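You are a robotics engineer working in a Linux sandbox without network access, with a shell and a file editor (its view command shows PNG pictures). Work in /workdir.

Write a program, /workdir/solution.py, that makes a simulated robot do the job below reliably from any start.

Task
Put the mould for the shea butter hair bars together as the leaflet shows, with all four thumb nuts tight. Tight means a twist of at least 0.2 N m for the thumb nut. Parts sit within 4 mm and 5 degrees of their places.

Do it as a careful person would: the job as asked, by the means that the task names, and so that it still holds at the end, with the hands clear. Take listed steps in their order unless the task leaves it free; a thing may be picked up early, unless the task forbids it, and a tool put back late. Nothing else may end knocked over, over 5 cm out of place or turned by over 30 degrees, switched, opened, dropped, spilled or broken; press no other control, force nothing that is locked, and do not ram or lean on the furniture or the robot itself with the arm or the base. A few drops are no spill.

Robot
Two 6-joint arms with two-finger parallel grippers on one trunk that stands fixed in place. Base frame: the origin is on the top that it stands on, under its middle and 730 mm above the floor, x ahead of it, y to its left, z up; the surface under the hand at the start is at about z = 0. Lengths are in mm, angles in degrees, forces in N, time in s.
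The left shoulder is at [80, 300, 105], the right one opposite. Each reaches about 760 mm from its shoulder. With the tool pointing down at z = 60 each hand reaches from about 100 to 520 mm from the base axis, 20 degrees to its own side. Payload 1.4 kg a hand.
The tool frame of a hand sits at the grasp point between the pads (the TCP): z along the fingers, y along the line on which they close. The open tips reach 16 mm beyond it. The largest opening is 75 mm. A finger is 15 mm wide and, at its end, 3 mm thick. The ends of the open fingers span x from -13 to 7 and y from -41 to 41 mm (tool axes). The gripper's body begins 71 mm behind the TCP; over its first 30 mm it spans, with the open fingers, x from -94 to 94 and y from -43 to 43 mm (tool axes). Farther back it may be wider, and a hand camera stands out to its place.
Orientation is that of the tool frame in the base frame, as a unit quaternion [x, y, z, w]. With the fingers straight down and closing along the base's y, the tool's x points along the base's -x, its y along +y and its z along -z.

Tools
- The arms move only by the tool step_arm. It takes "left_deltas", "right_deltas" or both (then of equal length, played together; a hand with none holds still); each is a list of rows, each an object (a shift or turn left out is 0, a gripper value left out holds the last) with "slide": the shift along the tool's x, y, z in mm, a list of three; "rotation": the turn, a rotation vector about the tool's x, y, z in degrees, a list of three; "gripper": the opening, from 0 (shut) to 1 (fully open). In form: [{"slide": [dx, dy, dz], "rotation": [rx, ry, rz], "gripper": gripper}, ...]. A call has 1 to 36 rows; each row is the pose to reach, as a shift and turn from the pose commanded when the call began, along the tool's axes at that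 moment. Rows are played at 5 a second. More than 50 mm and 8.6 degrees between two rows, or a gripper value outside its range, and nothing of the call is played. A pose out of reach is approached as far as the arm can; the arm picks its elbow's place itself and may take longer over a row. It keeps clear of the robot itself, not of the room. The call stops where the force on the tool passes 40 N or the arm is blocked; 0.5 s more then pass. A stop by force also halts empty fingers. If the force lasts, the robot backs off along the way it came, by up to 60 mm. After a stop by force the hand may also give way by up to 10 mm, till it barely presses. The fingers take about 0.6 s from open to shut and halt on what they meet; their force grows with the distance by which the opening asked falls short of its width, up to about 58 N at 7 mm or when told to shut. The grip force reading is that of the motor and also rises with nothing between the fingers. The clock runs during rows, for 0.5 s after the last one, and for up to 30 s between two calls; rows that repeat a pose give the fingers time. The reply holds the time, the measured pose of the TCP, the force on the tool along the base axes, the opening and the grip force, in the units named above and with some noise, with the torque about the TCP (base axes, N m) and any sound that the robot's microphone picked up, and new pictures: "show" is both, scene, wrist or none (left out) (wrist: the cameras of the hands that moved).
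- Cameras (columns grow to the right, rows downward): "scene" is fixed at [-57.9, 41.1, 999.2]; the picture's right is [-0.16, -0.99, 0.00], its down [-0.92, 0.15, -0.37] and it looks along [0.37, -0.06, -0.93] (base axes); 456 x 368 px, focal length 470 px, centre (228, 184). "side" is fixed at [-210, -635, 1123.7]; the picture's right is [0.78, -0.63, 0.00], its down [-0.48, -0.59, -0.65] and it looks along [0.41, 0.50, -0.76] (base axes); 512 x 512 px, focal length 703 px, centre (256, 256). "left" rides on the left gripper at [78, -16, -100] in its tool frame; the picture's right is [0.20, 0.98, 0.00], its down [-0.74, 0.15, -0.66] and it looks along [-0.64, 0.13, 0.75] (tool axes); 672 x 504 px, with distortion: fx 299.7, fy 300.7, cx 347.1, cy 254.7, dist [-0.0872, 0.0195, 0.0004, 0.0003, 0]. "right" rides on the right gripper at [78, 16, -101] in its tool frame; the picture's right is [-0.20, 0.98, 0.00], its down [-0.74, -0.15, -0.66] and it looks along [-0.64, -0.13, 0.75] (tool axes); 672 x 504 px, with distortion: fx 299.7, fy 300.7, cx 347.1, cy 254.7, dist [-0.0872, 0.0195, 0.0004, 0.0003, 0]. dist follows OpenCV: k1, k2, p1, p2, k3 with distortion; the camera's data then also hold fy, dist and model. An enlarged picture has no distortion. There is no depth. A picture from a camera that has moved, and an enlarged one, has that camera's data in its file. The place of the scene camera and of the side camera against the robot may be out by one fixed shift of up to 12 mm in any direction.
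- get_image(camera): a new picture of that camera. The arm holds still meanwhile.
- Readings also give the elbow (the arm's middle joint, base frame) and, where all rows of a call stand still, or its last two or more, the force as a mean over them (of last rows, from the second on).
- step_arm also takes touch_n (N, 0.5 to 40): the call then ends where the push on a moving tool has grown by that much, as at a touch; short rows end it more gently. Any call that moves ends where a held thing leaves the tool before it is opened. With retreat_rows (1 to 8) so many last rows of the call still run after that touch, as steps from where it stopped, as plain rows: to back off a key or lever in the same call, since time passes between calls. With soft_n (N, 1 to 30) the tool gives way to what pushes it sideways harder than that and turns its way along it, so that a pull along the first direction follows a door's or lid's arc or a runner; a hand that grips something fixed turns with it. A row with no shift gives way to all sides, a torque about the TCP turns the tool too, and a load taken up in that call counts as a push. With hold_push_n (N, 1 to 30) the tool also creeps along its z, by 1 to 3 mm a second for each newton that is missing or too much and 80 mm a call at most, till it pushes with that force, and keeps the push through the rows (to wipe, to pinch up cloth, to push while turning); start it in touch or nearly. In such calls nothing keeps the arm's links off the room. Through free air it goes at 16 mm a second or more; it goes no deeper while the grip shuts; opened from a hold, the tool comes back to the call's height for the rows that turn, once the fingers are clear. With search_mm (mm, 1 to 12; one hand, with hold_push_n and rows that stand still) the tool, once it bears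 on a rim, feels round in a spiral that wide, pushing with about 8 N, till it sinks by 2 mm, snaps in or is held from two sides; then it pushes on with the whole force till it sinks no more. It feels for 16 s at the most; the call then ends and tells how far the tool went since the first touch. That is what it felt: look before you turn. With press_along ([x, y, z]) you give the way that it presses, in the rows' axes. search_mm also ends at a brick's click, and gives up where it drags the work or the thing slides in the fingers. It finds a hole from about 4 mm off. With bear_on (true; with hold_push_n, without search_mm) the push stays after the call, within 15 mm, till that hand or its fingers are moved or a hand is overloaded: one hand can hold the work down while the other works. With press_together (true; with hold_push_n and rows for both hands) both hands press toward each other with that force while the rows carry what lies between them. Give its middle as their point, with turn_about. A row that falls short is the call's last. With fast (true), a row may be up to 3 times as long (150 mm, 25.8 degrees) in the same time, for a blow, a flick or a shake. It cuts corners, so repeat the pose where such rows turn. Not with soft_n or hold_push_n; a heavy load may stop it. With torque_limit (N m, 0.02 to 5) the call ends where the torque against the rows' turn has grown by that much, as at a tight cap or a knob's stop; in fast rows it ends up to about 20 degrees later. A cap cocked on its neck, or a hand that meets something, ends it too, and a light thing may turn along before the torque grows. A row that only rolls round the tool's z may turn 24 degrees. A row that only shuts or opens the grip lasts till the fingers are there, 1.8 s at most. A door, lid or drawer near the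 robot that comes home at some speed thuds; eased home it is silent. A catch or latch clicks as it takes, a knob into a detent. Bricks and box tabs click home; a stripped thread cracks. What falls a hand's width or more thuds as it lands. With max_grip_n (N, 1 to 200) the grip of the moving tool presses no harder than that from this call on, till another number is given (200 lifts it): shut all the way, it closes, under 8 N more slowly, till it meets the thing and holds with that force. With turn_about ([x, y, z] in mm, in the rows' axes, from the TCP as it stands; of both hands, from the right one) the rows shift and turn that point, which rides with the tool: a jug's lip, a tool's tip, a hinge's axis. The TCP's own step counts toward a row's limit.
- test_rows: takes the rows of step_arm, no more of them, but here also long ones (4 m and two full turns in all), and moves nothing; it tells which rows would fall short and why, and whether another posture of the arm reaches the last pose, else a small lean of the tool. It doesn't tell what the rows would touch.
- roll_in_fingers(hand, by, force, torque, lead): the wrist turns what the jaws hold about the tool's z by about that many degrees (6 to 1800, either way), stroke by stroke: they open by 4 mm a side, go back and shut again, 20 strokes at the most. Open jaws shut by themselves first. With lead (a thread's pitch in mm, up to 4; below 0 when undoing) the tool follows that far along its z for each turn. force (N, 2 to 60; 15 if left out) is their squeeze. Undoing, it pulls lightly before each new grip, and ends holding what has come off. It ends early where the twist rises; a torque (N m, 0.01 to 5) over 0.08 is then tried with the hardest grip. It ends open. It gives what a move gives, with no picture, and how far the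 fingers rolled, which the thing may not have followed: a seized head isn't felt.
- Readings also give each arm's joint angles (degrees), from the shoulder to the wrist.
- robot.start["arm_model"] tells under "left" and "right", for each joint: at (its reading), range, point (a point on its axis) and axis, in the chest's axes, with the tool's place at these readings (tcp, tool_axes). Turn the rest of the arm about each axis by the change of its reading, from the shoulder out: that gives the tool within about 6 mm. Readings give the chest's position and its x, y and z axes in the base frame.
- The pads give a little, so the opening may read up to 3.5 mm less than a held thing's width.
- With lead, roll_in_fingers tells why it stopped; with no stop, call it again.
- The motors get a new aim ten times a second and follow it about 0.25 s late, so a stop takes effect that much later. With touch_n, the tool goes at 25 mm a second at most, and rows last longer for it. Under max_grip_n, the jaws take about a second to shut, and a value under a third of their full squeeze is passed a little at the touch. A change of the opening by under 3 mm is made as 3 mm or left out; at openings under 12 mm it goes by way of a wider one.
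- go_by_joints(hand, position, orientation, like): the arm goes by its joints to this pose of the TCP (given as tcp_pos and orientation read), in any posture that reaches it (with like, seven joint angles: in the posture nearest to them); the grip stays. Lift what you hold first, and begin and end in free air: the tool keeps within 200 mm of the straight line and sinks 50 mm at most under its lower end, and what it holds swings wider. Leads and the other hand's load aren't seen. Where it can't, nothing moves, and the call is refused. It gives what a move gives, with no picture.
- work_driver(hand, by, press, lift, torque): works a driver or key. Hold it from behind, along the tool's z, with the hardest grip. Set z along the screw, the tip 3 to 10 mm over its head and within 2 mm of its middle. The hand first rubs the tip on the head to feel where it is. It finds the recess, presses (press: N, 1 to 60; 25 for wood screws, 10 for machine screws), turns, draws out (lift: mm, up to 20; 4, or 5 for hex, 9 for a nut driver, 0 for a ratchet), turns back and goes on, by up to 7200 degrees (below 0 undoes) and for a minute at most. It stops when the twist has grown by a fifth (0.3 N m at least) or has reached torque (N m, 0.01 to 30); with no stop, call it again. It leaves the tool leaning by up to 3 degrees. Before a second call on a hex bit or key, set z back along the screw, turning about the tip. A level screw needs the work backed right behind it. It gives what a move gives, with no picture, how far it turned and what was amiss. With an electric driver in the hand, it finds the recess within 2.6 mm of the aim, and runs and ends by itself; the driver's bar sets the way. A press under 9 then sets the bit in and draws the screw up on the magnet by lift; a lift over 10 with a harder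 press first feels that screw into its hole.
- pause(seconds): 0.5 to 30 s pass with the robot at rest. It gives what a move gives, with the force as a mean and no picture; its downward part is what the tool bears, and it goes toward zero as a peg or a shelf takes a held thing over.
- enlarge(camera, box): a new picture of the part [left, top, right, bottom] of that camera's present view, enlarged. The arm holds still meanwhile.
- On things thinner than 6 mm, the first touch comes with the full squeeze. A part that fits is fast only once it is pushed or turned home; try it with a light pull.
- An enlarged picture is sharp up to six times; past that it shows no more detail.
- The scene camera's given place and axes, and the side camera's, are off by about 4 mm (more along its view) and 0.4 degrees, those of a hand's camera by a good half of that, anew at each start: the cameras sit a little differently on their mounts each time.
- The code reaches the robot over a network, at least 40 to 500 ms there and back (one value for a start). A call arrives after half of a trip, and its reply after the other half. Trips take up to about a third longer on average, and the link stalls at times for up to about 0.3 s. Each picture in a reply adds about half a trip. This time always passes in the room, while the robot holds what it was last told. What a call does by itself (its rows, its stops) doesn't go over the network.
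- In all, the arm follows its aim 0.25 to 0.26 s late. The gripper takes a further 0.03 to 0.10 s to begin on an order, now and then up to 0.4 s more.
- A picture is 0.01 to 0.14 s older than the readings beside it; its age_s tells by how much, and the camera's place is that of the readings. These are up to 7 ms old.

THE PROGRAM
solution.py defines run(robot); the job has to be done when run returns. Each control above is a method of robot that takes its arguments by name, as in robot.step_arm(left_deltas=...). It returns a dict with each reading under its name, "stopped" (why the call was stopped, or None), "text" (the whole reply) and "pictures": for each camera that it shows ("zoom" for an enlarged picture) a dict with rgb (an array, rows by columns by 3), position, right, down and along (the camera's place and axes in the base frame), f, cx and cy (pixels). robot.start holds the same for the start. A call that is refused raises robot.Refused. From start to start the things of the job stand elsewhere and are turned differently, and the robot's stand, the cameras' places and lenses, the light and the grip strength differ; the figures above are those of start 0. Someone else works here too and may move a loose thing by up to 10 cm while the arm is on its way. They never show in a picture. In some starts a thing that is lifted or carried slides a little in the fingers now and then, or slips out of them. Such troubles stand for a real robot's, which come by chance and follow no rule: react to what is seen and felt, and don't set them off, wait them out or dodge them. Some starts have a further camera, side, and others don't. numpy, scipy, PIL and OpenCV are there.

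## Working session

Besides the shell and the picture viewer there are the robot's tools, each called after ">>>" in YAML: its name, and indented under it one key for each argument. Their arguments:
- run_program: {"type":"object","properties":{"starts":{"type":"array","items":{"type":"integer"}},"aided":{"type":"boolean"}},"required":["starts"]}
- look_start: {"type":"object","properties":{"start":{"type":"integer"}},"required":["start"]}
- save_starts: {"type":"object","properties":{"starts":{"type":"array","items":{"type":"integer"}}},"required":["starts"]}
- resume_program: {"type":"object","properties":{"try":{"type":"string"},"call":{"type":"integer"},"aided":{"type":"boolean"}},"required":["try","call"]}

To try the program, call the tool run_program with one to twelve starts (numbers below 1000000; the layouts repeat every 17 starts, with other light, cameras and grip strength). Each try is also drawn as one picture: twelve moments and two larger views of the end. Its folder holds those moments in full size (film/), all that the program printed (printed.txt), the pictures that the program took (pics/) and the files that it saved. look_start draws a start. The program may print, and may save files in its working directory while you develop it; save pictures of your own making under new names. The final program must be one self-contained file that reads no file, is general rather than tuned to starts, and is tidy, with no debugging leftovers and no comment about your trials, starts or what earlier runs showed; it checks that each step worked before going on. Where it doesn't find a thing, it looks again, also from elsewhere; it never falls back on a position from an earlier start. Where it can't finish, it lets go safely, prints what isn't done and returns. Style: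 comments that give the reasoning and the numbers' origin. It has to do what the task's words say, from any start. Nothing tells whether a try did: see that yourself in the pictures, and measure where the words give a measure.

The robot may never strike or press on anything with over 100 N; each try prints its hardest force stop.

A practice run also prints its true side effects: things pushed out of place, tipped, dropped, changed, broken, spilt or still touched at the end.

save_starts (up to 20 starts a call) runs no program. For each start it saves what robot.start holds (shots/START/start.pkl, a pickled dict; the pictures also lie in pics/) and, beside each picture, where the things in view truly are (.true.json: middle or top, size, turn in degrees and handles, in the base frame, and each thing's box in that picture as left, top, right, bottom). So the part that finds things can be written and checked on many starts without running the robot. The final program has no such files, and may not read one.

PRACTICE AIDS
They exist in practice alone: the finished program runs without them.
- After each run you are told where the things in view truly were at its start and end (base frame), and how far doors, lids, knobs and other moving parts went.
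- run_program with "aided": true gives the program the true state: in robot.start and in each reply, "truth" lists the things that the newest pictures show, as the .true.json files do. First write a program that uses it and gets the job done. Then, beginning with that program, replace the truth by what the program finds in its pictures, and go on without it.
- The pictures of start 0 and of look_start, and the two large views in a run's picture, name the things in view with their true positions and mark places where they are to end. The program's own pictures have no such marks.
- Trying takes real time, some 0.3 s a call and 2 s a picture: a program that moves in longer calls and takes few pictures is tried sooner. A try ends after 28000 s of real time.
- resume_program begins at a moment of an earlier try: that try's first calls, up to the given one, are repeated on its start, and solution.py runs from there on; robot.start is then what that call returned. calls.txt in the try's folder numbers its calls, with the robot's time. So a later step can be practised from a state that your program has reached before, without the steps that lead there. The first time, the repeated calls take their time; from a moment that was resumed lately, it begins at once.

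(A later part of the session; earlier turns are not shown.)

```bash
cd /workdir; ls; wc -l src/*.py solution.py; cat build.sh; cat r_full.py; cat dev_head.py
```

```text
__pycache__
an1.py
an10.py
an11.py
an12.py
an2.py
an3.py
an4.py
an5.py
an6.py
an7.py
an8.py
an9.py
build.sh
bundle.py
bundle2.py
chk.py
crop.py
dev_draw.py
dev_hand.py
dev_head.py
dev_search0.py
devlib.py
exp1.py
exp2.py
exp3.py
exp4.py
exp_base.py
m1.py
m2.py
mont.py
old
pics
plot.py
r_exp5.py
r_full.py
r_mix.py
r_nut.py
r_survey.py
replay.py
runs
shots
show.py
solution.py
src
start0
t1.py
t10.py
t11.py
t12.py
t13.py
t14.py
t15.py
t16.py
t2.py
t3.py
t4.py
t5.py
t6.py
t7.py
t8.py
t9.py
v
   164 src/a_geom.py
   196 src/b_shapes.py
   160 src/c_sight.py
   302 src/d_world.py
   306 src/e_arm.py
   138 src/f_find.py
   150 src/g_plan.py
   192 src/h_survey.py
   468 src/i_job.py
  2140 solution.py
  4216 total
#!/bin/bash
# usage: build.sh file...   (dev build)
cd /workdir; cat src/a_*.py dev_head.py src/[b-z]_*.py "$@" > solution.py; python3 -m py_compile solution.py && echo built $(wc -l < solution.py)
def run(robot):
    def body(robot):
        j=Job(robot); j.park(); j.assemble()
    dev_run(robot,body)
import pickle, os, time, sys, traceback, io
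LOG=[]; DEV={'calls':0,'t':0,'f':None,'on':False,'replies':[]}
np.set_printoptions(precision=1,suppress=True,linewidth=200)
class Rec:
    def __init__(s,robot): s.robot=robot; s.start=robot.start; s.Refused=robot.Refused
    def __getattr__(s,name):
        f=getattr(s.robot,name)
        def call(**k):
            r=f(**k); DEV['calls']+=1; DEV['t']=r.get('time_s',DEV['t'])
            if name in('get_image','enlarge'):
                for p in r['pictures'].values(): p['ordinal']=sum(x[0] in('get_image','enlarge') for x in DEV['replies'])
            DEV['replies'].append((name,k,{a:b for a,b in r.items() if a!='pictures'}))
            if r.get('stopped') or 'sound' in r['text'] or 'heard' in r['text'] or name not in('step_arm','get_image','enlarge','go_by_joints'): TRACE('say',name+' -> '+' | '.join(l for l in r['text'].split('\n') if not l.startswith(('left_','right_','chest','time_s'))))
            return r
        return call
class Pk(pickle.Pickler):
    def persistent_id(s,o):
        if isinstance(o,Rec): return ('robot',)
        if isinstance(o,Shape): return ('shape',[k for k,v in SHAPES.items() if v is o][0])
        if isinstance(o,type) and globals().get(o.__name__) is o and o.__module__==Rec.__module__: return ('class',o.__name__)
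def dump(o,name):
    with open(name,'wb') as f: Pk(f).dump(o)
def undump(name,robot=None):
    class U(pickle.Unpickler):
        def persistent_load(s,p): return robot if p[0]=='robot' else SHAPES[p[1]] if p[0]=='shape' else globals()[p[1]]
    return U(open(name,'rb')).load()
def TRACE(tag,*a):
    if not DEV['on']:
        LOG.append((tag,)+a); return
    if DEV['f'] is None: DEV['f']=open('log.txt','w')
    if tag=='say': print('%4d %6.1f'%(DEV['calls'],DEV['t']),*a,file=DEV['f'],flush=True)
    elif tag=='view':
        b,v,name=a; im=v.rgb.copy(); m=getattr(v,'marks',None)
        if name in('find','refind'):
            th=b.world.present(); keep=[(t.count,t.match,t.fill) for t in th]; judge(b.world,v,th); m=v.marks
            for t,k in zip(th,keep): t.count,t.match,t.fill=k
        if name in('watch','own'): DEV.setdefault('keep',[]).append((DEV['calls'],name,v.ordinal,v.focal,v.centre,v.dist,v.camera.pose(),[(t.kind,t.pose(),t.match) for t in v.all],[(a.name,a.q.copy(),a.tool.local.copy(),a.opening) for a in b.arms],~b.world.arms[0].hides(v.camera,m.where) if 0 else None))
        if m is not None:
            for u,f in zip(m.pixels[m.on_edge],m.found[m.on_edge]): cv2.circle(im,(int(u[0]*16),int(u[1]*16)),12,(0,255,0) if f>.5 else (255,0,0),-1,cv2.LINE_AA,4)
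        cv2.imwrite('o%04d%s.jpg'%(DEV['calls'],name[0] if name in('watch','again','refind') else ''),im[...,::-1],[cv2.IMWRITE_JPEG_QUALITY,88])
        TRACE('say','  view',name,' '.join('%s%d/%d/%d'%(t.kind[:2],t.count,100*t.match,100*t.fill) for t in b.world.present() if t.count and (t in m.things or t in getattr(v,'all',()))))
    elif tag=='checkpoint':
        ov=a[0].overview; 
        if ov is not None: ov.kept={}; ov.marks=None; sm=ov.smooth; ov.smooth=None
        for arm in a[0].arms: arm.first_view.smooth=None; arm.first_view.rgb=None
        dump(a[0],'ck%04d.pkl'%DEV['calls']); TRACE('say','CHECKPOINT',a[1])
        if ov is not None: ov.smooth=sm
    elif tag in('move','follow'):
        s=a[0]; LOG.append((tag,s.name,DEV['calls'],s.reading.copy(),s.aim.copy(),s.q.copy(),s.reply[s.name+'_contact_force'],s.reply[s.name+'_moment'])+a[1:])
def restore_job(name,robot=None):
    j=undump(name,robot)
    if j.overview is not None: j.overview.smooth=cv2.GaussianBlur(j.overview.rgb.astype(np.float32),(0,0),0.7)
    return j
def save(): pickle.dump((LOG,DEV['replies'],DEV.get('keep')),open('log.pkl','wb'))
def dev_run(robot,body):
    DEV['on']=True; pickle.dump({k:v for k,v in robot.start.items() if k!='pictures'},open('start.pkl','wb'))
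    try: body(Rec(robot))
    except SystemExit: print('exit')
    except Exception: print(traceback.format_exc()[-600:]); TRACE('say',traceback.format_exc())
    finally: save(); print('calls',DEV['calls'],'time',DEV['t'],'cpu %.0f'%time.process_time())
```

```bash
cd /workdir; cat src/i_job.py
```

```text
# ----------------------------------------------------------------------------------------------
# The job.
# ----------------------------------------------------------------------------------------------
FLOOR = PLATE[2]
RIM = FLOOR + WALL[2]
# The leaflet's steps with the places on the base. The walls' grooves (at their -y) face inward.
STEPS = {
    "wall": [flat_pose(0, side * STUD_Y, FLOOR, 90 - 90 * side) for side in (1, -1)],
    "end": [flat_pose(side * END_X, 0, FLOOR, -90 * side) for side in (1, -1)],
    "long": [flat_pose(0, 0, FLOOR, 0)],
    "cross": [flat_pose(x, 0, FLOOR, 90) for x in (0, -CELL, CELL)],
    "bar": [flat_pose(side * STUD_X, 0, RIM, 90) for side in (1, -1)],
    "nut": [flat_pose(x, y, RIM + BAR[2], 0) for x in (-STUD_X, STUD_X) for y in (-STUD_Y, STUD_Y)]}
# The height at which a part meets what guides it, and the turns that leave it the same.
ENTRY = {"wall": STUD_TOP, "end": RIM, "long": RIM, "cross": RIM, "bar": STUD_TOP, "nut": STUD_TOP}
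GUIDES = {"end": "wall", "long": "end", "cross": "wall"}
TURNS = {"wall": [0], "end": [0], "long": [0, 180], "cross": [0, 180], "bar": [0, 180], "nut": range(0, 360, 20)}
NUT_OPENING = NUT[0] + 18
NUT_GRASP = GRASPS["nut"].poses[GRASPS["nut"].final][0]
HOVER = 7.0                # a move ends up to 3 mm low
# The cost of putting a part down and taking it again. An end wall only just stands by itself, a divider does not.
SECOND_GRASP = {"wall": 6, "end": 14, "long": np.inf, "cross": np.inf, "bar": 6, "nut": 6}
# The studs and grooves take a part that is up to 1.4 mm off. Where it does not go in, these aims are tried in turn.
AIMS = [(0, 0), (0, 0), (0, 1.2), (0, -1.2), (1.4, 0), (-1.4, 0)]


def turned(kind, place):
    """All poses of a part that fill this place."""
    return np.array([place @ flat_pose(0, 0, 0, yaw) for yaw in TURNS[kind]])


class Job(Bench):
    def free_places(self, kind):
        taken_places = [part.local[:2, 3] for part in self.riders(self.base) if part.kind == kind]
        return [P for P in STEPS[kind] if all(np.linalg.norm(P[:2, 3] - there) > 15 for there in taken_places)]

    def seat(self, kind, place):
        """Where a part ends. One that goes into grooves is lined up with them, as their walls have play."""
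        guides = [part for part in self.riders(self.base) if part.kind == GUIDES.get(kind)]
        if guides:
            notches = np.vstack([apply(inverse(place) @ guide.local, guide.shape.notches) for guide in guides])
            first, last = sorted(notches[np.abs(notches[:, 1]) < 10], key=lambda notch: notch[0])
            middle, way = (first + last) / 2, last - first
            place = place @ flat_pose(middle[0], middle[1], 0, math.degrees(math.atan2(way[1], way[0])))
        return self.base.pose() @ place

    def plan(self, kind):
        """The part to take next, the arm and grasp for it, and its place; or else a spot on the table from where
        it can be taken better. All parts of the kind are weighed together, so that the last one fits too."""
        parts = [part for part in self.parts if part.kind == kind and part.parent is not self.base]
        places, grasps = self.free_places(kind), GRASPS[kind]
        # Costs by part or place, by arm and by grasp.
        take = np.array([[Room(arm, [part], planning=True).costs(kind, part.pose() @ grasps.poses, grasps.rises) + grasps.costs
                          for arm in self.arms] for part in parts])
        put = np.full((len(places),) + take.shape[1:], np.inf)
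        for (j, place), (a, arm) in itertools.product(enumerate(places), enumerate(self.arms)):
            seats = self.base.pose() @ turned(kind, place)
            tools = seats[:, None] @ grasps.poses[grasps.final]
            put[j, a, grasps.final] = Room(arm, planning=True).costs(kind, tools, ENTRY[kind] + HOVER - place[2, 3]).min(0)
        direct = take[:, None] + put
        twice = take[:, None] + (put + grasps.costs).min((1, 2))[:, None, None] + SECOND_GRASP[kind]
        least = np.minimum(direct, twice).min((2, 3)).clip(0, 999)
        order = min(itertools.permutations(range(len(places))), key=lambda o: least[range(len(o)), o].sum())
        i, j = min(enumerate(order), key=lambda pair: least[pair])
        part, costs, spots = parts[i], np.array([direct[i, j], twice[i, j]]), None
        for margin in (6, 0):
            for way, a, g in np.transpose(np.unravel_index(np.argsort(costs, None), costs.shape))[:np.isfinite(costs).sum()][:60]:
                arm, spot = self.arms[a], None
                if not self.within_reach(arm, part, g, margin):
                    continue
                if way:
                    spots, onward = self.spots(part, put[j]) if spots is None else (spots, onward)
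                    there = onward + Room(arm, [part], planning=True).costs(kind, spots @ grasps.poses[g], 20)
                    if not np.isfinite(there).any():
                        continue
                    spot = spots[np.argmin(there)]
                TRACE("say", f"plan {kind} {arm.name} cost {costs[way, a, g]:.1f} spot {way} margin {margin} grasp {grasps.poses[g][:3, 3]} {grasps.poses[g][:3, 2]}")  # DBG
                return part, arm, g, places[j], spot
        raise Trouble(f"no hand can bring the {kind} to its place")

    def within_reach(self, arm, part, g, margin):
        """Near the arm's own foot, asks the robot whether it would go to this grasp and margin mm further in."""
        grasps, room = GRASPS[part.kind], Room(arm, [part], planning=True)
        T = part.pose() @ grasps.poses[g]
        inward = (*arm.kinematics.base, T[2, 3]) - T[:3, 3]
        if np.linalg.norm(inward) > 220:
            return True
        opening, near = room.opening_for(part.kind, T), shifted(T, grasps.rises[g] * UP)
        low = arm.posture(np.array([near, T, shifted(T, margin * unit(inward)), shifted(near, margin * unit(inward))]))
        return arm.allowed([*room.column(near, opening)[::-1], *low], opening)

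    def spots(self, part, put):
        """Poses for a part on the table, 30 mm from all known things and where the first picture shows it bare,
        and the cost of going on from each, given that of placing it with each arm and grasp."""
        grid = itertools.product(range(130, 460, 30), self.base.middle()[1] + np.arange(-420, 421, 30),
                                 [0] if part.kind == "nut" else range(0, 360, 20))
        poses = np.array([flat_pose(x, y, 0, yaw) for x, y, yaw in grid])
        poses = poses[self.world.random.permutation(len(poses))[:2000]]
        footprints = apply(poses, np.unique(hull_points(part.shape) * (1, 1, 0), axis=0))
        seen = apply(inverse(self.overview.camera.pose()), footprints)
        edges, shrink = self.overview.maps([], 8)
        busy = look_up((edges.max(0)[None], shrink), 0, self.overview.project(seen)).max(1)
        bare = self.overview.shows(seen, 10).all(1) & (busy < 0.15)
        poses = poses[bare & (Room(self.arms[0], [part], planning=True).distances(footprints).min(1) > 30)][:150]
        grasps, onward = GRASPS[part.kind], np.full(len(poses), np.inf)
        for arm, costs in zip(self.arms, put + grasps.costs):
            for g in np.argsort(costs)[:10]:
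                take = Room(arm, [part], planning=True).costs(part.kind, poses @ grasps.poses[g], grasps.rises[g])
                onward = np.minimum(onward, take + costs[g])
        return poses, onward

    def steer(self, arm, point, shift, yaw):
        """Shifts a point that rides with the hand a little, level, and turns it. The wrist's joints do it finest."""
        J = jacobian(arm.links, point)[[0, 1, 5], 3:] * np.c_[[1, 1, 2]]
        arm.nudge(np.r_[0, 0, 0, np.linalg.solve(J.T @ J + 0.02 * np.eye(3), J.T @ (*shift[:2], 2 * yaw))])

    def descend(self, arm, T, opening):
        """From the height for carrying straight down to a tool pose."""
        above = [q for q in Room(arm).column(T, opening) if arm.tool_at(q)[2, 3] < arm.tool.pose()[2, 3] - 10]
        goal = arm.posture(T)
        if arm.leeway(goal) < 0.5:
            raise Trouble(f"out of the {arm.name} arm's reach")
        arm.go([*above[::-1], goal], 20)

    def pick(self, arm, part, g):
        kind = part.kind
        grasp, rise = GRASPS[kind].poses[g], GRASPS[kind].rises[g] * UP
        opening = Room(arm, [part]).opening_for(kind, part.pose() @ grasp)
        slack = (opening - part.shape.size[1]) / 2
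        self.travel(arm, Room(arm).column(shifted(part.pose() @ grasp, rise), opening)[-1], opening)
        self.sight(arm, part)
        for _ in range(4):
            self.descend(arm, shifted(part.pose() @ grasp, rise), opening)
            self.sight(arm, part)
            miss = inverse(shifted(part.pose() @ grasp, rise)) @ arm.tool.pose()
            TRACE("say", f"near {miss[:3, 3]} {turn_of(miss)}")  # DBG
            if abs(miss[1, 3]) < max(slack - 1.5, 2) and np.linalg.norm(miss[:3, 3]) < 6:
                break
        arm.straight(part.pose() @ grasp, 8)
        for _ in range(3):
            self.sight(arm, part)
            goal, tool = part.pose() @ grasp, arm.tool.pose()
            miss, turn = goal[:3, 3] - tool[:3, 3], turn_of(goal @ inverse(tool))
            TRACE("say", f"at grasp {miss} {turn}")  # DBG
            if miss[2] < -5:
                raise Trouble(f"the fingers did not get down beside the {kind}")
            if abs(miss @ tool[:3, 1]) < 1.3 and np.linalg.norm(miss[:2]) < 2.5 and abs(turn[2]) < 1.5:
                break
            self.steer(arm, tool[:3, 3], miss, turn[2])
        local = inverse(arm.tool.pose()) @ part.pose()
        arm.grip(0)
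        if not max(0.8, part.shape.size[1] - 4) < arm.opening < part.shape.size[1] + 2:    # the pads give by up to 3.5
            width = arm.opening
            arm.grip(opening)
            raise Trouble(f"the fingers shut to {width:.1f} mm on the {kind}")
        # The jaws have squared the part and brought it to their middle.
        across = np.array([0, 1.0 if kind == "nut" else np.sign(local[1, 1]), 0])
        upward = unit(local[:3, 2] * (1, 0, 1))
        local[:3, :3], local[1, 3] = np.c_[cross(across, upward), across, upward], 0
        if part.parent:
            part.parent.shove(1, 0.5)
        part.put(arm.tool, local, [0.7, 0.25, 0.7, 0.25, 0.7, 0.25])
        arm.held = part
        self.draw_out(arm, 16)

    def draw_out(self, arm, least):
        """Lifts a held part straight up by at least so much, and out of the mould's studs and grooves if it is in them."""
        part = arm.held
        inside = (np.abs(apply(inverse(self.base.pose()), part.middle())[:2]) < np.array(PLATE[:2]) / 2).all()
        rise = max(least, inside * (ENTRY[part.kind] + HOVER - self.height_of(part)))
        if rise > 3:
            arm.straight(shifted(arm.tool.pose(), rise * UP), 6, free=False)

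    def bring(self, arm, poses, rise):
        """Carries the held part to above the best of these poses, and returns that one's number."""
        self.rise(arm)
        tools = np.array(poses) @ inverse(arm.held.local)
        costs = Room(arm, loaded=False).costs(arm.held.kind, tools, rise).clip(0, 99) - arm.leeway(arm.posture(tools)) / 100
        best = int(np.argmin(costs))
        entry = shifted(poses[best], (rise - HOVER) * UP) @ inverse(arm.held.local)
        self.travel(arm, Room(arm).column(entry, arm.opening)[-1])
        return best

    def let_go(self, arm):
        """Opens the fingers and lifts them clear of the part."""
        part, arm.held = arm.held, None
        arm.grip(Room(arm, [part]).opening_for(part.kind, arm.tool.pose()))
        arm.go(Room(arm).column(arm.tool.pose(), arm.opening)[:2], 10, free=False)

    def set_down(self, arm, spot):
        part = arm.held
        self.bring(arm, [spot], 20)
        self.look(arm)
        self.descend(arm, shifted(spot, 12 * UP) @ inverse(part.local), arm.opening)
        self.look(arm)
        arm.straight(shifted(spot, -1.5 * UP) @ inverse(part.local), 5, free=False)
        part.lie(flat_pose(*part.pose()[:2, 3], 0, yaw_of(part.pose())), 2, 2)
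        self.let_go(arm)
        self.sight(arm, part)

    def check_held(self, arm):
        if not self.check(arm, arm.held):
            raise Trouble(f"the {arm.held.kind} does not show over the mould")

    def shoulder(self, arm, q, T):
        """The turn of the joints by which the shoulder alone lifts a part by 1 mm, and the shift that goes with it.
        With the other joints stuck in their friction, that is the straightest short move the arm can make."""
        shift = jacobian(arm.chain(q), T[:3, 3])[:3, 1]
        return np.eye(6)[1] / shift[2], shift / shift[2]

    def line_up(self, arm, place, aim):
        """Brings the held part to where the shoulder alone will lower it into its guides."""
        part, half = arm.held, arm.held.shape.size[0] / 2
        for _ in range(7):
            goal = shifted(self.seat(part.kind, place), (ENTRY[part.kind] - place[2, 3]) * UP) @ pose((*aim, 0))
            T, q = part.pose(), arm.posture(goal @ inverse(part.local))
            height = T[2, 3] - goal[2, 3]
            lift, shift = self.shoulder(arm, arm.q, T)
            landing = arm.tool_at(arm.q - height * lift) @ part.local
            miss, turn = goal[:3, 3] - landing[:3, 3], turn_of(goal @ inverse(landing))
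            yaw = 0 if part.kind == "nut" else turn[2]
            worst = np.linalg.norm(miss[:2]) + half * abs(math.radians(yaw))
            TRACE("say", f"line up {miss} {turn} height {height:.1f} worst {worst:.2f} leeway {arm.leeway(q):.1f}")  # DBG
            if worst > 5 or not 2.5 < height < 12 or np.linalg.norm(turn[:2]) > 2:
                if arm.leeway(q) < -1:
                    raise Trouble(f"the {part.kind} cannot be held straight over its place")
                arm.go([q + HOVER * self.shoulder(arm, q, goal)[0]], 12)
            elif worst > 0.9:
                self.steer(arm, T[:3, 3], miss, yaw)
            else:
                return
            self.check_held(arm)

    def height_of(self, part):
        """Of the highest point of a part's underside over the base."""
        T = inverse(self.base.pose()) @ part.pose()
        return T[2, 3] + abs(T[2, 0]) * part.shape.size[0] / 2

    def insert(self, arm, place):
        part, kind = arm.held, arm.held.kind
        options = turned(kind, place)
        if kind == "nut":
            options = self.arc(arm, part, shifted(place, (STUD_TOP - place[2, 3]) * UP), inverse(part.local))[0][:1]
            options[:, 2, 3] = place[2, 3]
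        place = options[self.bring(arm, self.base.pose() @ options, ENTRY[kind] - place[2, 3] + HOVER)]
        self.check_held(arm)
        for aim in AIMS:
            self.line_up(arm, place, aim)
            lift = self.shoulder(arm, arm.q, part.pose())[0]
            arm.go([arm.q - (self.height_of(part) - ENTRY[kind] + 8) * lift], 4, free=False)
            self.base.shove(0.3, 0.15)
            self.check_held(arm)
            TRACE("say", f"dipped {self.height_of(part) - ENTRY[kind]:.1f} {(inverse(self.seat(kind, place)) @ part.pose())[:3, 3]}")  # DBG
            if kind == "nut":
                if self.catch_thread(arm, place):
                    return self.screw(arm, part, firm=False)
            elif self.height_of(part) < ENTRY[kind] - 4:
                return self.lower(arm, place)
            else:
                arm.go([arm.q + HOVER * lift], 5, free=False)
            self.check_held(arm)
        raise Trouble(f"the {kind} does not go in")

    def lower(self, arm, place):
        """Lowers a part that is in its guides to its seat, lets go of it and checks that it sits there."""
        part, kind = arm.held, arm.held.kind
        for press in (1, 3, 6):
            arm.straight(shifted(self.seat(kind, place), -press * UP) @ inverse(part.local), 7, free=False)
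            self.base.shove(1, 0.5)
            self.check_held(arm)
            TRACE("say", f"lowered {(inverse(self.seat(kind, place)) @ part.pose())[:3, 3]} {self.height_of(part) - place[2, 3]:.1f}")  # DBG
            if self.height_of(part) < place[2, 3] + 2.5:
                break
        held_at = inverse(self.base.pose()) @ part.pose()
        seated = inverse(self.base.pose()) @ self.seat(kind, place)
        part.put(self.base, seated, [0.7, 0.6, 2, 0.7, 1, 0.4])
        self.let_go(arm)
        self.base.shove(1, 0.5)
        for local, spread in ((seated, [0.7, 0.6, 2, 0.7, 1, 0.4]), (held_at, [3, 3, 5, 3, 4, 2]), (held_at, [10] * 6)):
            part.put(self.base, local, spread)
            part.known = self.check(arm, part)
            if part.known:
                break
        miss = inverse(place) @ part.local
        TRACE("say", f"placed {miss[:3, 3]} {turn_of(miss)} match {part.match:.2f}")  # DBG
        distance, angle = gap(place, part.local)
        if not part.known or distance > 3 or angle > 4:
            part.put(None, part.pose(), [2] * 6)
            raise Trouble(f"the {kind} does not sit in its place")
        part.put(self.base, place @ flat_pose(*miss[:2, 3], 0, yaw_of(miss)), [0.4, 0.3, 0.1, 0.3, 0.05, 0.2])

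    def arc(self, arm, nut, at, grasp):
        """The longest clockwise turn that a hand with this grasp can give a nut at this pose on the base: the
        nut's poses, 2 degrees apart, the arm's postures, and the number of the one that the arm is nearest to."""
        poses = np.array([at @ flat_pose(0, 0, 0, -yaw) for yaw in range(0, 720, 2)])
        q = arm.posture(self.base.pose() @ poses @ grasp)
        fit = arm.leeway(q) > 4
        fit[fit] = Room(arm, [nut, *self.base.family()]).strain(q[fit], NUT_OPENING) < 12
        runs = np.split(np.arange(len(fit)), np.flatnonzero(~fit))
        run = max(runs, key=len)[1:]
        if len(run) < 30:
            raise Trouble(f"the {arm.name} hand has no room to turn the nut")
        return poses[run], q[run], int(np.argmin(np.abs(q[run, 5] - arm.q[5])))

    def catch_thread(self, arm, place):
        """Turns the held nut while pressing it on the stud, then pulls at it lightly. Returns whether it stays."""
        nut = arm.held
        _, q, here = self.arc(arm, nut, shifted(place, (STUD_TOP - 7 - place[2, 3]) * UP), inverse(nut.local))
        arm.follow([*q[here + 1::3], q[-1]], free=False)
        self.base.shove(1, 0.5)
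        self.check_held(arm)
        TRACE("say", f"turned {(inverse(self.base.pose() @ place) @ nut.pose())[:3, 3]} lag {q[-1] - arm.q}")  # DBG
        lift = self.shoulder(arm, arm.q, nut.pose())[0]
        arm.go([arm.q + HOVER * lift], 5, free=False)
        self.check_held(arm)
        TRACE("say", f"pulled {(inverse(self.base.pose() @ place) @ nut.pose())[:3, 3]}")  # DBG
        height = self.height_of(nut)
        if height > STUD_TOP + 0.5:
            arm.follow(q[::-4] + (7 + HOVER) * lift)
            return False
        arm.held = None
        nut.put(self.base, shifted(place, (height - place[2, 3]) * UP), [0.2, 0.2, 1, 0.3, 0.3, 0])
        return True

    def wind_back(self, arm, nut):
        """Opens the fingers and takes them back round a nut, 3 mm higher so that the tips clear the clamp bar."""
        arm.grip(NUT_OPENING)
        arm.regain()
        _, q, here = self.arc(arm, nut, nut.local, NUT_GRASP)
        back = q[here::-1] + 3 * self.shoulder(arm, arm.q, nut.pose())[0]
        arm.follow([back[0], *back[2:-5:6], *back[-5::2], q[0], q[0]], fast=True)
        self.base.shove(1, 0.5)
        nut.loosen([0, 0, 0.5, 0, 0, 0])
        if not self.check(arm, nut):
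            self.lose(nut)
            raise Trouble("the nut does not show on its stud")
        TRACE("say", f"wound back arc {2 * len(q)} nut {nut.local[2, 3] - RIM - BAR[2]:.1f} hand {(inverse(arm.tool.pose()) @ nut.pose())[:3, 3]} base {self.base.middle()} {yaw_of(self.base.pose()):.1f}")  # DBG

    def spin(self, arm, nut):
        """One quick stroke. The gentle grip slips at about 0.35 N m. Returns whether the nut resisted."""
        arm.grip(0, 24)
        _, q, here = self.arc(arm, nut, shifted(nut.local, -0.5 * UP), NUT_GRASP)
        path = np.array([*q[here + 1:here + 4:2], *q[here + 7:-5:6], *q[-5::2]])
        aims = arm.aims_for(path, np.sign(np.diff(path, axis=0, prepend=q[here:here + 1])))
        try:
            for half in np.array_split(aims, 2):    # a row's turn has to be under half a turn to tell its sense
                arm.play(half, fast=True, torque_limit=0.22)
                TRACE("say", f"spin lag {arm.aim - arm.reading} M {arm.reply[arm.name + '_moment']} width {arm.opening}")  # DBG
        except Stopped:
            if arm.opening < NUT[0] - 6:
                raise
            return True
        twist = arm.reply[arm.name + "_moment"][2]
        arm.play([arm.aims_for(arm.q, np.zeros(6))])
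        return twist > 0.25

    def tighten(self, arm, nut):
        """Twists with the hardest grip, 2 degrees at a time, and returns whether the nut has taken its torque."""
        arm.grip(0)
        _, q, here = self.arc(arm, nut, nut.local, NUT_GRASP)
        path, twists = q[here:here + 21] - q[here] + arm.q, []
        for before, goal in zip(path, path[1:]):
            senses = np.sign(goal - before) * (np.abs(goal - before) > 0.1)
            arm.play([arm.aims_for(goal, senses)] * 3)
            twists.append(arm.reply[arm.name + "_moment"][2])
            TRACE("say", f"twist {twists[-1]} lag {arm.aim - arm.reading} F {arm.reply[arm.name + '_contact_force']} M {arm.reply[arm.name + '_moment']} width {arm.opening} {arm.reply[arm.name + '_finger_force']}")  # DBG
            tight = twists[-1] > 0.55 or np.sum(np.array(twists) > 0.38) >= 5
            if tight:
                break
        arm.play([arm.aims_for(arm.q, np.zeros(6))] * 2)
        return tight

    def screw(self, arm, nut, firm):
        """Runs a nut that the fingers are at down its stud, stroke by stroke, and tightens it."""
        self.turning = arm, nut
        for _ in range(30):
            self.wind_back(arm, nut)
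            if not firm:
                firm = self.spin(arm, nut)
            elif self.tighten(arm, nut):
                break
            else:
                firm = False
        else:
            raise Trouble("the nut does not get tight")
        arm.grip(NUT_OPENING)
        arm.go(Room(arm).column(arm.tool.pose(), arm.opening)[:2], 10, free=False)
        self.base.shove(1, 0.5)
        nut.loosen([0, 0, 0.5, 0, 0, 0])
        seen = self.check(arm, nut)
        TRACE("say", f"nut done {nut.local[2, 3] - RIM - BAR[2]:.1f}")  # DBG
        if not seen or nut.local[2, 3] > RIM + BAR[2] + 2:
            raise Trouble("the nut is stiff, but not down on the clamp bar")
        self.turning = None

    def go_on_screwing(self, arm, nut):
        """Comes back from above to a nut that is on its thread."""
        above = shifted(self.base.pose() @ self.arc(arm, nut, nut.local, NUT_GRASP)[0][0] @ NUT_GRASP, 20 * UP)
        self.travel(arm, Room(arm).column(above, NUT_OPENING)[-1], NUT_OPENING)
        self.base.shove(3, 2)
        self.check(arm, nut)
        self.descend(arm, shifted(self.base.pose() @ self.arc(arm, nut, nut.local, NUT_GRASP)[0][0] @ NUT_GRASP, 20 * UP), NUT_OPENING)
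        self.check(arm, nut)
        self.screw(arm, nut, firm=True)

    def lose(self, part):
        """Gives up what was known of a part's place, so that it is looked for."""
        part.put(None, part.pose(), np.zeros(6))
        part.known = False
        if self.turning and self.turning[1] is part:
            self.turning = None

    def recover(self):
        """After a trouble: sees what the hands still hold, and lifts them clear."""
        for arm in self.arms:
            arm.regain()
            part = arm.held
            if part:
                self.look(arm)
                if arm.opening < max(0.8, part.shape.size[1] - 4) or not part.agrees():
                    print(f"the {part.kind} has left the {arm.name} hand")
                    TRACE("say", f"DROPPED {part.kind} at {part.middle()}")  # DBG
                    arm.held = None
                    self.lose(part)
                else:
                    self.draw_out(arm, 0)
            self.rise(arm)

    def step(self, kind):
        if self.turning:
            return self.go_on_screwing(*self.turning)
        for arm in self.arms:
            if arm.held:
                self.withdraw(self.other(arm), self.other(arm).post)
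                return self.insert(arm, self.intended)
        if self.missing():
            self.survey()
        self.choose_posts()
        part, arm, grasp, self.intended, spot = self.plan(kind)
        watcher = self.other(arm)
        if self.withdraw(watcher, watcher.post):
            self.sight(watcher, self.base)
        self.pick(arm, part, grasp)
        if spot is None:
            self.insert(arm, self.intended)
        else:
            self.set_down(arm, spot)

    def assemble(self):
        self.turning = self.intended = None
        for kind in STEPS:
            troubles = 0
            while self.free_places(kind) or self.turning:
                TRACE("checkpoint", self, kind)  # DBG
                try:
                    self.step(kind)
                except Trouble as trouble:
                    print(trouble)
                    TRACE("say", f"TROUBLE {trouble}")  # DBG
                    troubles += 1
                    if troubles > 4 or "not found" in str(trouble):
                        raise
                    self.recover()
        for arm in self.arms:
            self.withdraw(arm, arm.post)
        print("done")
```

```bash
cd /workdir; cat src/a_geom.py src/b_shapes.py
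```

```text
import itertools
import math
import numpy as np
import cv2
from scipy.linalg import block_diag
from scipy.spatial import ConvexHull
from scipy.spatial.transform import Rotation

# ----------------------------------------------------------------------------------------------
# Poses are 4 x 4 matrices; lengths are in mm and angles in degrees unless a name says radians.
# ----------------------------------------------------------------------------------------------
UP = np.array([0.0, 0.0, 1.0])


class Trouble(Exception):
    """A step did not work; the message says what was seen or felt."""


class Stopped(Trouble):
    """The robot ended a move before its last row."""


def unit(v):
    v = np.asarray(v, float)
    return v / np.linalg.norm(v)


def wrap(angle, period=360.0):
    return (angle + period / 2) % period - period / 2


def rodrigues(rotvec_rad):
    return cv2.Rodrigues(np.asarray(rotvec_rad, float).reshape(3, 1))[0]


def pose(position=(0, 0, 0), turn=(0, 0, 0)):
    """The pose with this position and this rotation vector."""
    T = np.eye(4)
    T[:3, :3] = rodrigues(np.radians(turn))
    T[:3, 3] = position
    return T


def flat_pose(x, y, z, yaw):
    return pose((x, y, z), (0, 0, yaw))


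inverse = np.linalg.inv


def apply(T, points):
    """The points moved by one pose, or by each of a stack of poses."""
    shift = T[:3, 3] if T.ndim == 2 else T[..., None, :3, 3]
    return np.asarray(points, float) @ np.swapaxes(T[..., :3, :3], -1, -2) + shift


def turn_of(T):
    """The rotation vector of a pose or of a rotation matrix."""
    return Rotation.from_matrix(T[..., :3, :3]).as_rotvec(degrees=True)


def yaw_of(T):
    return math.degrees(math.atan2(T[1, 0], T[0, 0]))


def tilt_of(T):
    return math.degrees(math.acos(min(1.0, max(-1.0, T[2, 2]))))


def shifted(T, by):
    out = T.copy()
    out[..., :3, 3] += by
    return out


def blend(A, B, share):
    """The pose that lies this share of the way from A to B."""
    out = A @ pose(turn=share * turn_of(inverse(A) @ B))
    out[:3, 3] = (1 - share) * A[:3, 3] + share * B[:3, 3]
    return out


def gap(A, B):
    """Distance and angle between two poses."""
    return np.linalg.norm(A[:3, 3] - B[:3, 3]), np.linalg.norm(turn_of(inverse(A) @ B))


def ramp(value, off, on):
    """0 at off and beyond, 1 at on and beyond."""
    return np.clip((value - off) / (on - off), 0, 1)


def cross(a, b):
    """np.cross without its overhead."""
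    return np.stack([a[..., 1] * b[..., 2] - a[..., 2] * b[..., 1],
                     a[..., 2] * b[..., 0] - a[..., 0] * b[..., 2],
                     a[..., 0] * b[..., 1] - a[..., 1] * b[..., 0]], -1)


def skew(v):
    return np.array([[0, -v[2], v[1]], [v[2], 0, -v[0]], [-v[1], v[0], 0]])


def jacobian(chain, point):
    """How a point that rides with the tool shifts (mm) and turns (degrees) per degree of each joint."""
    _, points, axes = chain
    return np.vstack([math.radians(1) * cross(axes, point - points).T, axes.T])


class Kinematics:
    """One arm as robot.start["arm_model"] describes it: a turning base, three joints that bend in its
    upright plane, one that swings the hand sideways and one that rolls it. Takes stacks of postures too."""
    REAL = [0, 1, 3, 4, 5, 6]                     # the third reading belongs to no joint
    SQUARE = np.array([0, 0, 90, 0, 90, 0.0])     # the upper arm upright, the hand level and straight ahead

    def __init__(self, model, chest):
        self.zero = np.array(model["at"])[self.REAL]
        self.low, self.high = np.array(model["range"])[self.REAL].T
        self.points = np.array(model["point"])[self.REAL] + chest
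        self.axes = np.array([unit(model["axis"][i]) for i in self.REAL])
        self.skews = np.array([skew(a) for a in self.axes])
        self.tool = pose(np.array(model["tcp"]) + chest, turn_of(np.array(model["tool_axes"]).T))
        self.base = self.points[0, :2]
        tool, points, axes = self.chain(self.SQUARE)
        self.signs = np.round(axes[range(6), [2, 1, 1, 1, 2, 0]])
        wrist = np.array([points[4, 0], self.base[1], points[5, 2]])    # where the last two axes cross
        self.wrist, self.level = apply(inverse(tool), wrist), tool[:3, :3]
        in_plane = [complex(p[0] - self.base[0], p[2]) for p in (*points[1:4], wrist)]
        self.shoulder, (self.upper, self.fore, self.palm) = in_plane[0], np.diff(in_plane)

    def chain(self, q):
        """The tool's pose, a point on each joint's axis, and those axes."""
        a = np.radians(q - self.zero)[..., None, None]
        turns = np.eye(3) + np.sin(a) * self.skews + (1 - np.cos(a)) * (self.skews @ self.skews)
        links = np.zeros(turns.shape[:-2] + (4, 4))
        links[..., :3, :3], links[..., 3, 3] = turns, 1
        links[..., :3, 3] = self.points - (turns @ self.points[..., None])[..., 0]
        for i in range(1, 6):
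            links[..., i, :, :] = links[..., i - 1, :, :] @ links[..., i, :, :]
        turns = links[..., :3, :3]
        return (links[..., 5, :, :] @ self.tool, (turns @ self.points[..., None])[..., 0] + links[..., :3, 3],
                (turns @ self.axes[..., None])[..., 0])

    def forward(self, q):
        return self.chain(q)[0]

    def solve(self, T):
        """The elbow-up posture for a tool pose, whatever the joints' ranges; NaN where it is out of reach."""
        wrist = T[..., :3, :3] @ self.wrist + T[..., :3, 3]
        out = wrist[..., 0] - self.base[0] + 1j * (wrist[..., 1] - self.base[1])
        R = T[..., :3, :3] @ self.level.T
        flat = (R[..., 0, :] + 1j * R[..., 1, :]) * np.exp(-1j * np.angle(out))[..., None]
        # With the base's turn taken out, R is a pitch about y, a swing about z and a roll about x.
        pitch = np.arctan2(-R[..., 2, 0], flat.real[..., 0])
        swing = np.arcsin(np.clip(flat.imag[..., 0], -1, 1))
        roll = np.arctan2(-flat.imag[..., 2], flat.imag[..., 1])
        span = abs(out) + 1j * wrist[..., 2] - self.palm * np.exp(-1j * pitch) - self.shoulder
        a, b = abs(self.upper), abs(self.fore)
        cosine = (abs(span) ** 2 - a * a - b * b) / (2 * a * b)
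        bend = np.arccos(np.where(abs(cosine) <= 1, cosine, np.nan))
        shoulder = np.angle(self.upper / span) - np.arctan2(b * np.sin(bend), a + b * np.cos(bend))
        elbow = bend - np.angle(self.upper / self.fore)
        turns = np.stack([np.angle(out), shoulder, elbow, pitch - shoulder - elbow, swing, roll], -1)
        return self.SQUARE + self.signs * np.degrees(turns)


# ----------------------------------------------------------------------------------------------
# The shapes of the things. Each has its origin in the middle of its underside, x along its length.
# The sizes are measured on close pictures of the parts.
# ----------------------------------------------------------------------------------------------
PLATE, FEET = (233.8, 141.5, 14.1), 2.5    # the plate's height includes its feet
STUD_X, STUD_Y, STUD_TOP, STUD_RADIUS = 97.45, 55.25, 80.9, 2.7
THREAD_FOOT = 69.5                # the studs are bright and threaded from here up
HOLE_RADIUS = 3.55
WALL, END, LONG, CROSS = (222.0, 19.85, 45.0), (96.0, 8.0, 45.0), (166.0, 3.05, 44.0), (96.0, 3.05, 60.0)
CELL, END_X = 40.85, 84.3         # from the middle of the mould to the outer cross dividers and to the end walls
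BAR, NUT, BLOCK = (134.0, 27.8, 14.0), (26.2, 26.2, 15.2), (212.0, 184.2, 15.8)
HUB = 5.5                         # a nut's knurled disc stands this high on its narrower hub
LEAFLET, LEAFLET_SLOPE = (420.0, 297.0, 3.0), 62.0    # an A3 board on an easel
# The block has a slot every 36 mm, whose floor is 5 mm above the table.
RACK = [(kind, flat_pose(36 * i - 90, 0, 5, -90)) for i, kind in enumerate(["cross"] * 3 + ["end"] * 2 + ["long"])]


def box_planes(low, high):
    """A box as the planes [normal, offset] that bound it: inside, normal . p <= offset."""
    return np.c_[np.vstack([np.eye(3), -np.eye(3)]), np.r_[high, -np.array(low, float)]]


def post_planes(x, y, radius, foot, top):
    a = np.radians(np.arange(0, 360, 36.0))
    sides = np.c_[np.cos(a), np.sin(a), 0 * a, radius + x * np.cos(a) + y * np.sin(a)]
    return np.vstack([sides, [0, 0, 1, top], [0, 0, -1, -foot]])


def hull_planes(corners):
    return np.unique(np.round(ConvexHull(corners).equations, 6), axis=0) * [1, 1, 1, -1]


def stacked(solids):
    """Convex solids in one array; those with fewer planes repeat their first."""
    most = max(len(s) for s in solids)
    return np.array([np.vstack([s] + [s[:1]] * (most - len(s))) for s in solids])


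def rectangle(length, width):
    return [(-length / 2, -width / 2), (length / 2, -width / 2), (length / 2, width / 2), (-length / 2, width / 2)]


def prism_edges(outline, axis, low, high):
    """Edges as start, end and the normals of the two faces that meet there. The outline runs
    anticlockwise, in (x, y) for the axis z and in (x, z) for the axis y."""
    u, v, w = np.eye(3)[[0, 1, 2] if axis == "z" else [0, 2, 1]]
    corners = [a * u + b * v for a, b in outline]
    sides = list(zip(corners, corners[1:] + corners[:1]))
    ways = [unit(b - a) for a, b in sides]
    normals = [(d @ v) * u - (d @ u) * v for d in ways]
    edges = []
    for i, (a, b) in enumerate(sides):
        edges += [(a + low * w, b + low * w, normals[i], -w), (a + high * w, b + high * w, normals[i], w)]
        if ways[i - 1] @ normals[i] > 0.5:    # a hollow corner shows no edge
            edges.append((a + low * w, a + high * w, normals[i - 1], normals[i]))
    return edges


class Shape:
    """What a camera can see of a thing, what the thing hides, and the room that it takes."""

    def __init__(self, colour, size):
        self.colour, self.size = colour, np.array(size)
        self.middle = self.size * UP / 2
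        self.edges = []
        self.rims = []       # level circles: x, y, z, radius, and 1 for a post's top, 0 for its foot, -1 for a hole
        self.posts = []      # upright cylinders: x, y, radius, foot, top
        self.spots = []      # points on the faces, with their normals
        self.notches = []    # the middles of the grooves' mouths
        self.solids = []
        self.room = [(self.middle, self.size / 2)]    # boxes as middle and half size

    def box(self, low, high):
        """Adds a solid box with spots on its faces."""
        self.solids.append(box_planes(low, high))
        spacing = max(8.0, self.size[1] / 10)
        grid = [np.linspace(a, b, 2 * max(1, int((b - a) / spacing)) + 1)[1::2] for a, b in zip(low, high)]
        for axis in range(3):
            for side, at in ((-1, low[axis]), (1, high[axis])):
                face = [[at] if i == axis else grid[i] for i in range(3)]
                self.spots += [(p, side * np.eye(3)[axis]) for p in itertools.product(*face)]

    def finish(self):
        self.edges = np.array(self.edges, float).reshape(-1, 4, 3)
        self.spots = np.array(self.spots, float).reshape(-1, 2, 3)
        self.solids = stacked(self.solids)
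        self.bounds = box_planes(np.min([m - h for m, h in self.room], 0), np.max([m + h for m, h in self.room], 0))
        return self


def slab(colour, size, hole_x=None, feet=0.0):
    shape = Shape(colour, size)
    shape.edges = prism_edges(rectangle(*size[:2]), "z", feet, size[2])
    shape.box(shape.middle - shape.size / 2 + feet * UP, shape.middle + shape.size / 2)
    shape.rims = [(x, 0, size[2], HOLE_RADIUS, -1) for x in (-hole_x, hole_x)] if hole_x else []
    return shape


def grooved_wall(colour, size, grooves, hole_x=None):
    """A wall with upright grooves (middle, width) in its face at -y; they are 4.6 deep and flare by 1.3 at the top."""
    length, thick, high = size
    front, floor = -thick / 2, 4.6 - thick / 2

    def outline(flare):
        corners = rectangle(length, thick)
        notches = [(x + side * (width / 2 + flare), y) for x, width in grooves
                   for side, y in ((-1, front), (-1, floor), (1, floor), (1, front))]
        return prism_edges(corners[:1] + notches + corners[1:], "z", 0, high)

    shape = Shape(colour, size)
    shape.edges = [wide if wide[3][2] > 0 else narrow for narrow, wide in zip(outline(0), outline(1.3))]
    shape.box((-length / 2, floor, 0), (length / 2, thick / 2, high))
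    ends = [-length / 2] + [x + side * width / 2 for x, width in grooves for side in (-1, 1)] + [length / 2]
    for a, b in zip(ends[::2], ends[1::2]):
        shape.box((a, front, 0), (b, floor, high))
    shape.rims = [(x, 0, high, HOLE_RADIUS, -1) for x in (-hole_x, hole_x)] if hole_x else []
    shape.notches = [(x, front + 2, high) for x, _ in grooves]
    return shape


def sheet(colour, size, right_half, boxes):
    """An upright sheet from the right half of its outline in (x, z), filled by boxes (x0, x1, z0, z1)."""
    shape, half = Shape(colour, size), size[1] / 2
    shape.edges = prism_edges(right_half + [(-x, z) for x, z in right_half[::-1]], "y", -half, half)
    for x0, x1, z0, z1 in boxes:
        shape.box((x0, -half, z0), (x1, half, z1))
    return shape


def base_shape():
    shape = slab("grey", PLATE, feet=FEET)
    for x, y in itertools.product((-STUD_X, STUD_X), (-STUD_Y, STUD_Y)):
        shape.posts.append((x, y, STUD_RADIUS, PLATE[2], STUD_TOP - 1))
        shape.rims += [(x, y, STUD_TOP - 1.4, STUD_RADIUS, 1)]    # below the tip's chamfer
        shape.rims += [(x, y, z, STUD_RADIUS, 0) for z in (THREAD_FOOT, PLATE[2] + 0.05)]
        shape.solids.append(post_planes(x, y, STUD_RADIUS, PLATE[2], STUD_TOP))
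        shape.room.append((np.array([x, y, STUD_TOP / 2]), np.array([STUD_RADIUS, STUD_RADIUS, STUD_TOP / 2])))
    return shape


def long_shape():
    """Three slots, 4 wide and chamfered by 2, reach from the top down to a height of 21."""
    end, _, high = LONG
    slot = [(4, high), (2, high - 2), (2, 21), (-2, 21), (-2, high - 2), (-4, high)]
    ribs = [(-end / 2, -CELL - 2), (2 - CELL, -2), (2, CELL - 2), (CELL + 2, end / 2)]
    return sheet("grey", LONG, [(end / 2, 0), (end / 2, high)] + [(CELL + x, z) for x, z in slot] + slot[:3],
                 [(-end / 2, end / 2, 0, 21)] + [(a, b, 21, high) for a, b in ribs])


def cross_shape():
    """One slot reaches from below up to 22.5; a tab, 32 wide, stands on the shoulders, which are 44 high."""
    end, top = CROSS[0] / 2, CROSS[2]
    shape = sheet("gold", CROSS, [(2, 22.5), (2, 2), (4, 0), (end, 0), (end, 44), (16, 44), (16, top - 4), (12, top)],
                  [(-end, -2, 0, 22.5), (2, end, 0, 22.5), (-end, end, 22.5, 44), (-16, 16, 44, top - 2)])
    shape.room = [(22 * UP, np.array([end, 1.5, 22])), (top / 2 * UP, np.array([16, 1.5, top / 2]))]
    return shape


def nut_shape():
    shape, radius, high = Shape("gold", NUT), NUT[0] / 2, NUT[2]
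    shape.posts, shape.solids = [(0, 0, radius, HUB, high)], [post_planes(0, 0, radius - 0.3, HUB, high)]
    shape.rims = [(0, 0, high, radius, 1), (0, 0, HUB, radius, 0), (0, 0, high, 3.0, -1)]
    for a in np.radians(np.arange(0, 360, 20)):
        out = np.array([math.cos(a), math.sin(a), 0])
        shape.spots += [(r * out + high * UP, UP) for r in (6.5, 10.5)] + [(radius * out + (high + HUB) / 2 * UP, out)]
    return shape


def hand_shape(mirror):
    """The outline of the open hand as its own camera sees it, in the tool's frame: the back and the front of each
    finger, the rail, and a carriage on it. The right hand is the mirror image of the left."""
    lines = [[(7.2, -37.2, 16), (-9.1, -37.1, 13.7), (-46.1, -38.5, -39.8)],
             [(7.3, -39.7, 16), (7.7, -44.5, -12.3), (8.5, -58.7, -47.9)],
             [(7.2, 37.4, 15.8), (-6.4, 37.6, 15.6), (-46.3, 37.5, -39.7)],
             [(7.5, 39.6, 16), (7.8, 44.2, -12), (8.2, 58.7, -47.8)],
             [(2.2, -32, -70.3), (2, 2, -70.2)], [(9.2, 10, -64), (8.9, 17, -63.8)]]
    shape = Shape("grey", (1, 1, 1))
    shape.edges = np.array([(a, b, (1, 0, 0), (-1, 0, 0)) for line in lines for a, b in zip(line, line[1:])]) * (1, mirror, 1)
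    shape.solids = [box_planes((0, 0, 0), (0, 0, 0))]
    return shape


SHAPES = {kind: shape.finish() for kind, shape in {
    "base": base_shape(),
    "wall": grooved_wall("wood", WALL, [(-END_X, 9.2), (-CELL, 4), (0, 4), (CELL, 4), (END_X, 9.2)], STUD_X),
    "end": grooved_wall("brown", END, [(0, 4)]),
    "long": long_shape(),
    "cross": cross_shape(),
    "bar": slab("teal", BAR, STUD_Y),
    "nut": nut_shape(),
    "block": slab("warm", BLOCK),
    "leaflet": slab("bright", LEAFLET),
    "left": hand_shape(1),
    "right": hand_shape(-1)}.items()}
```

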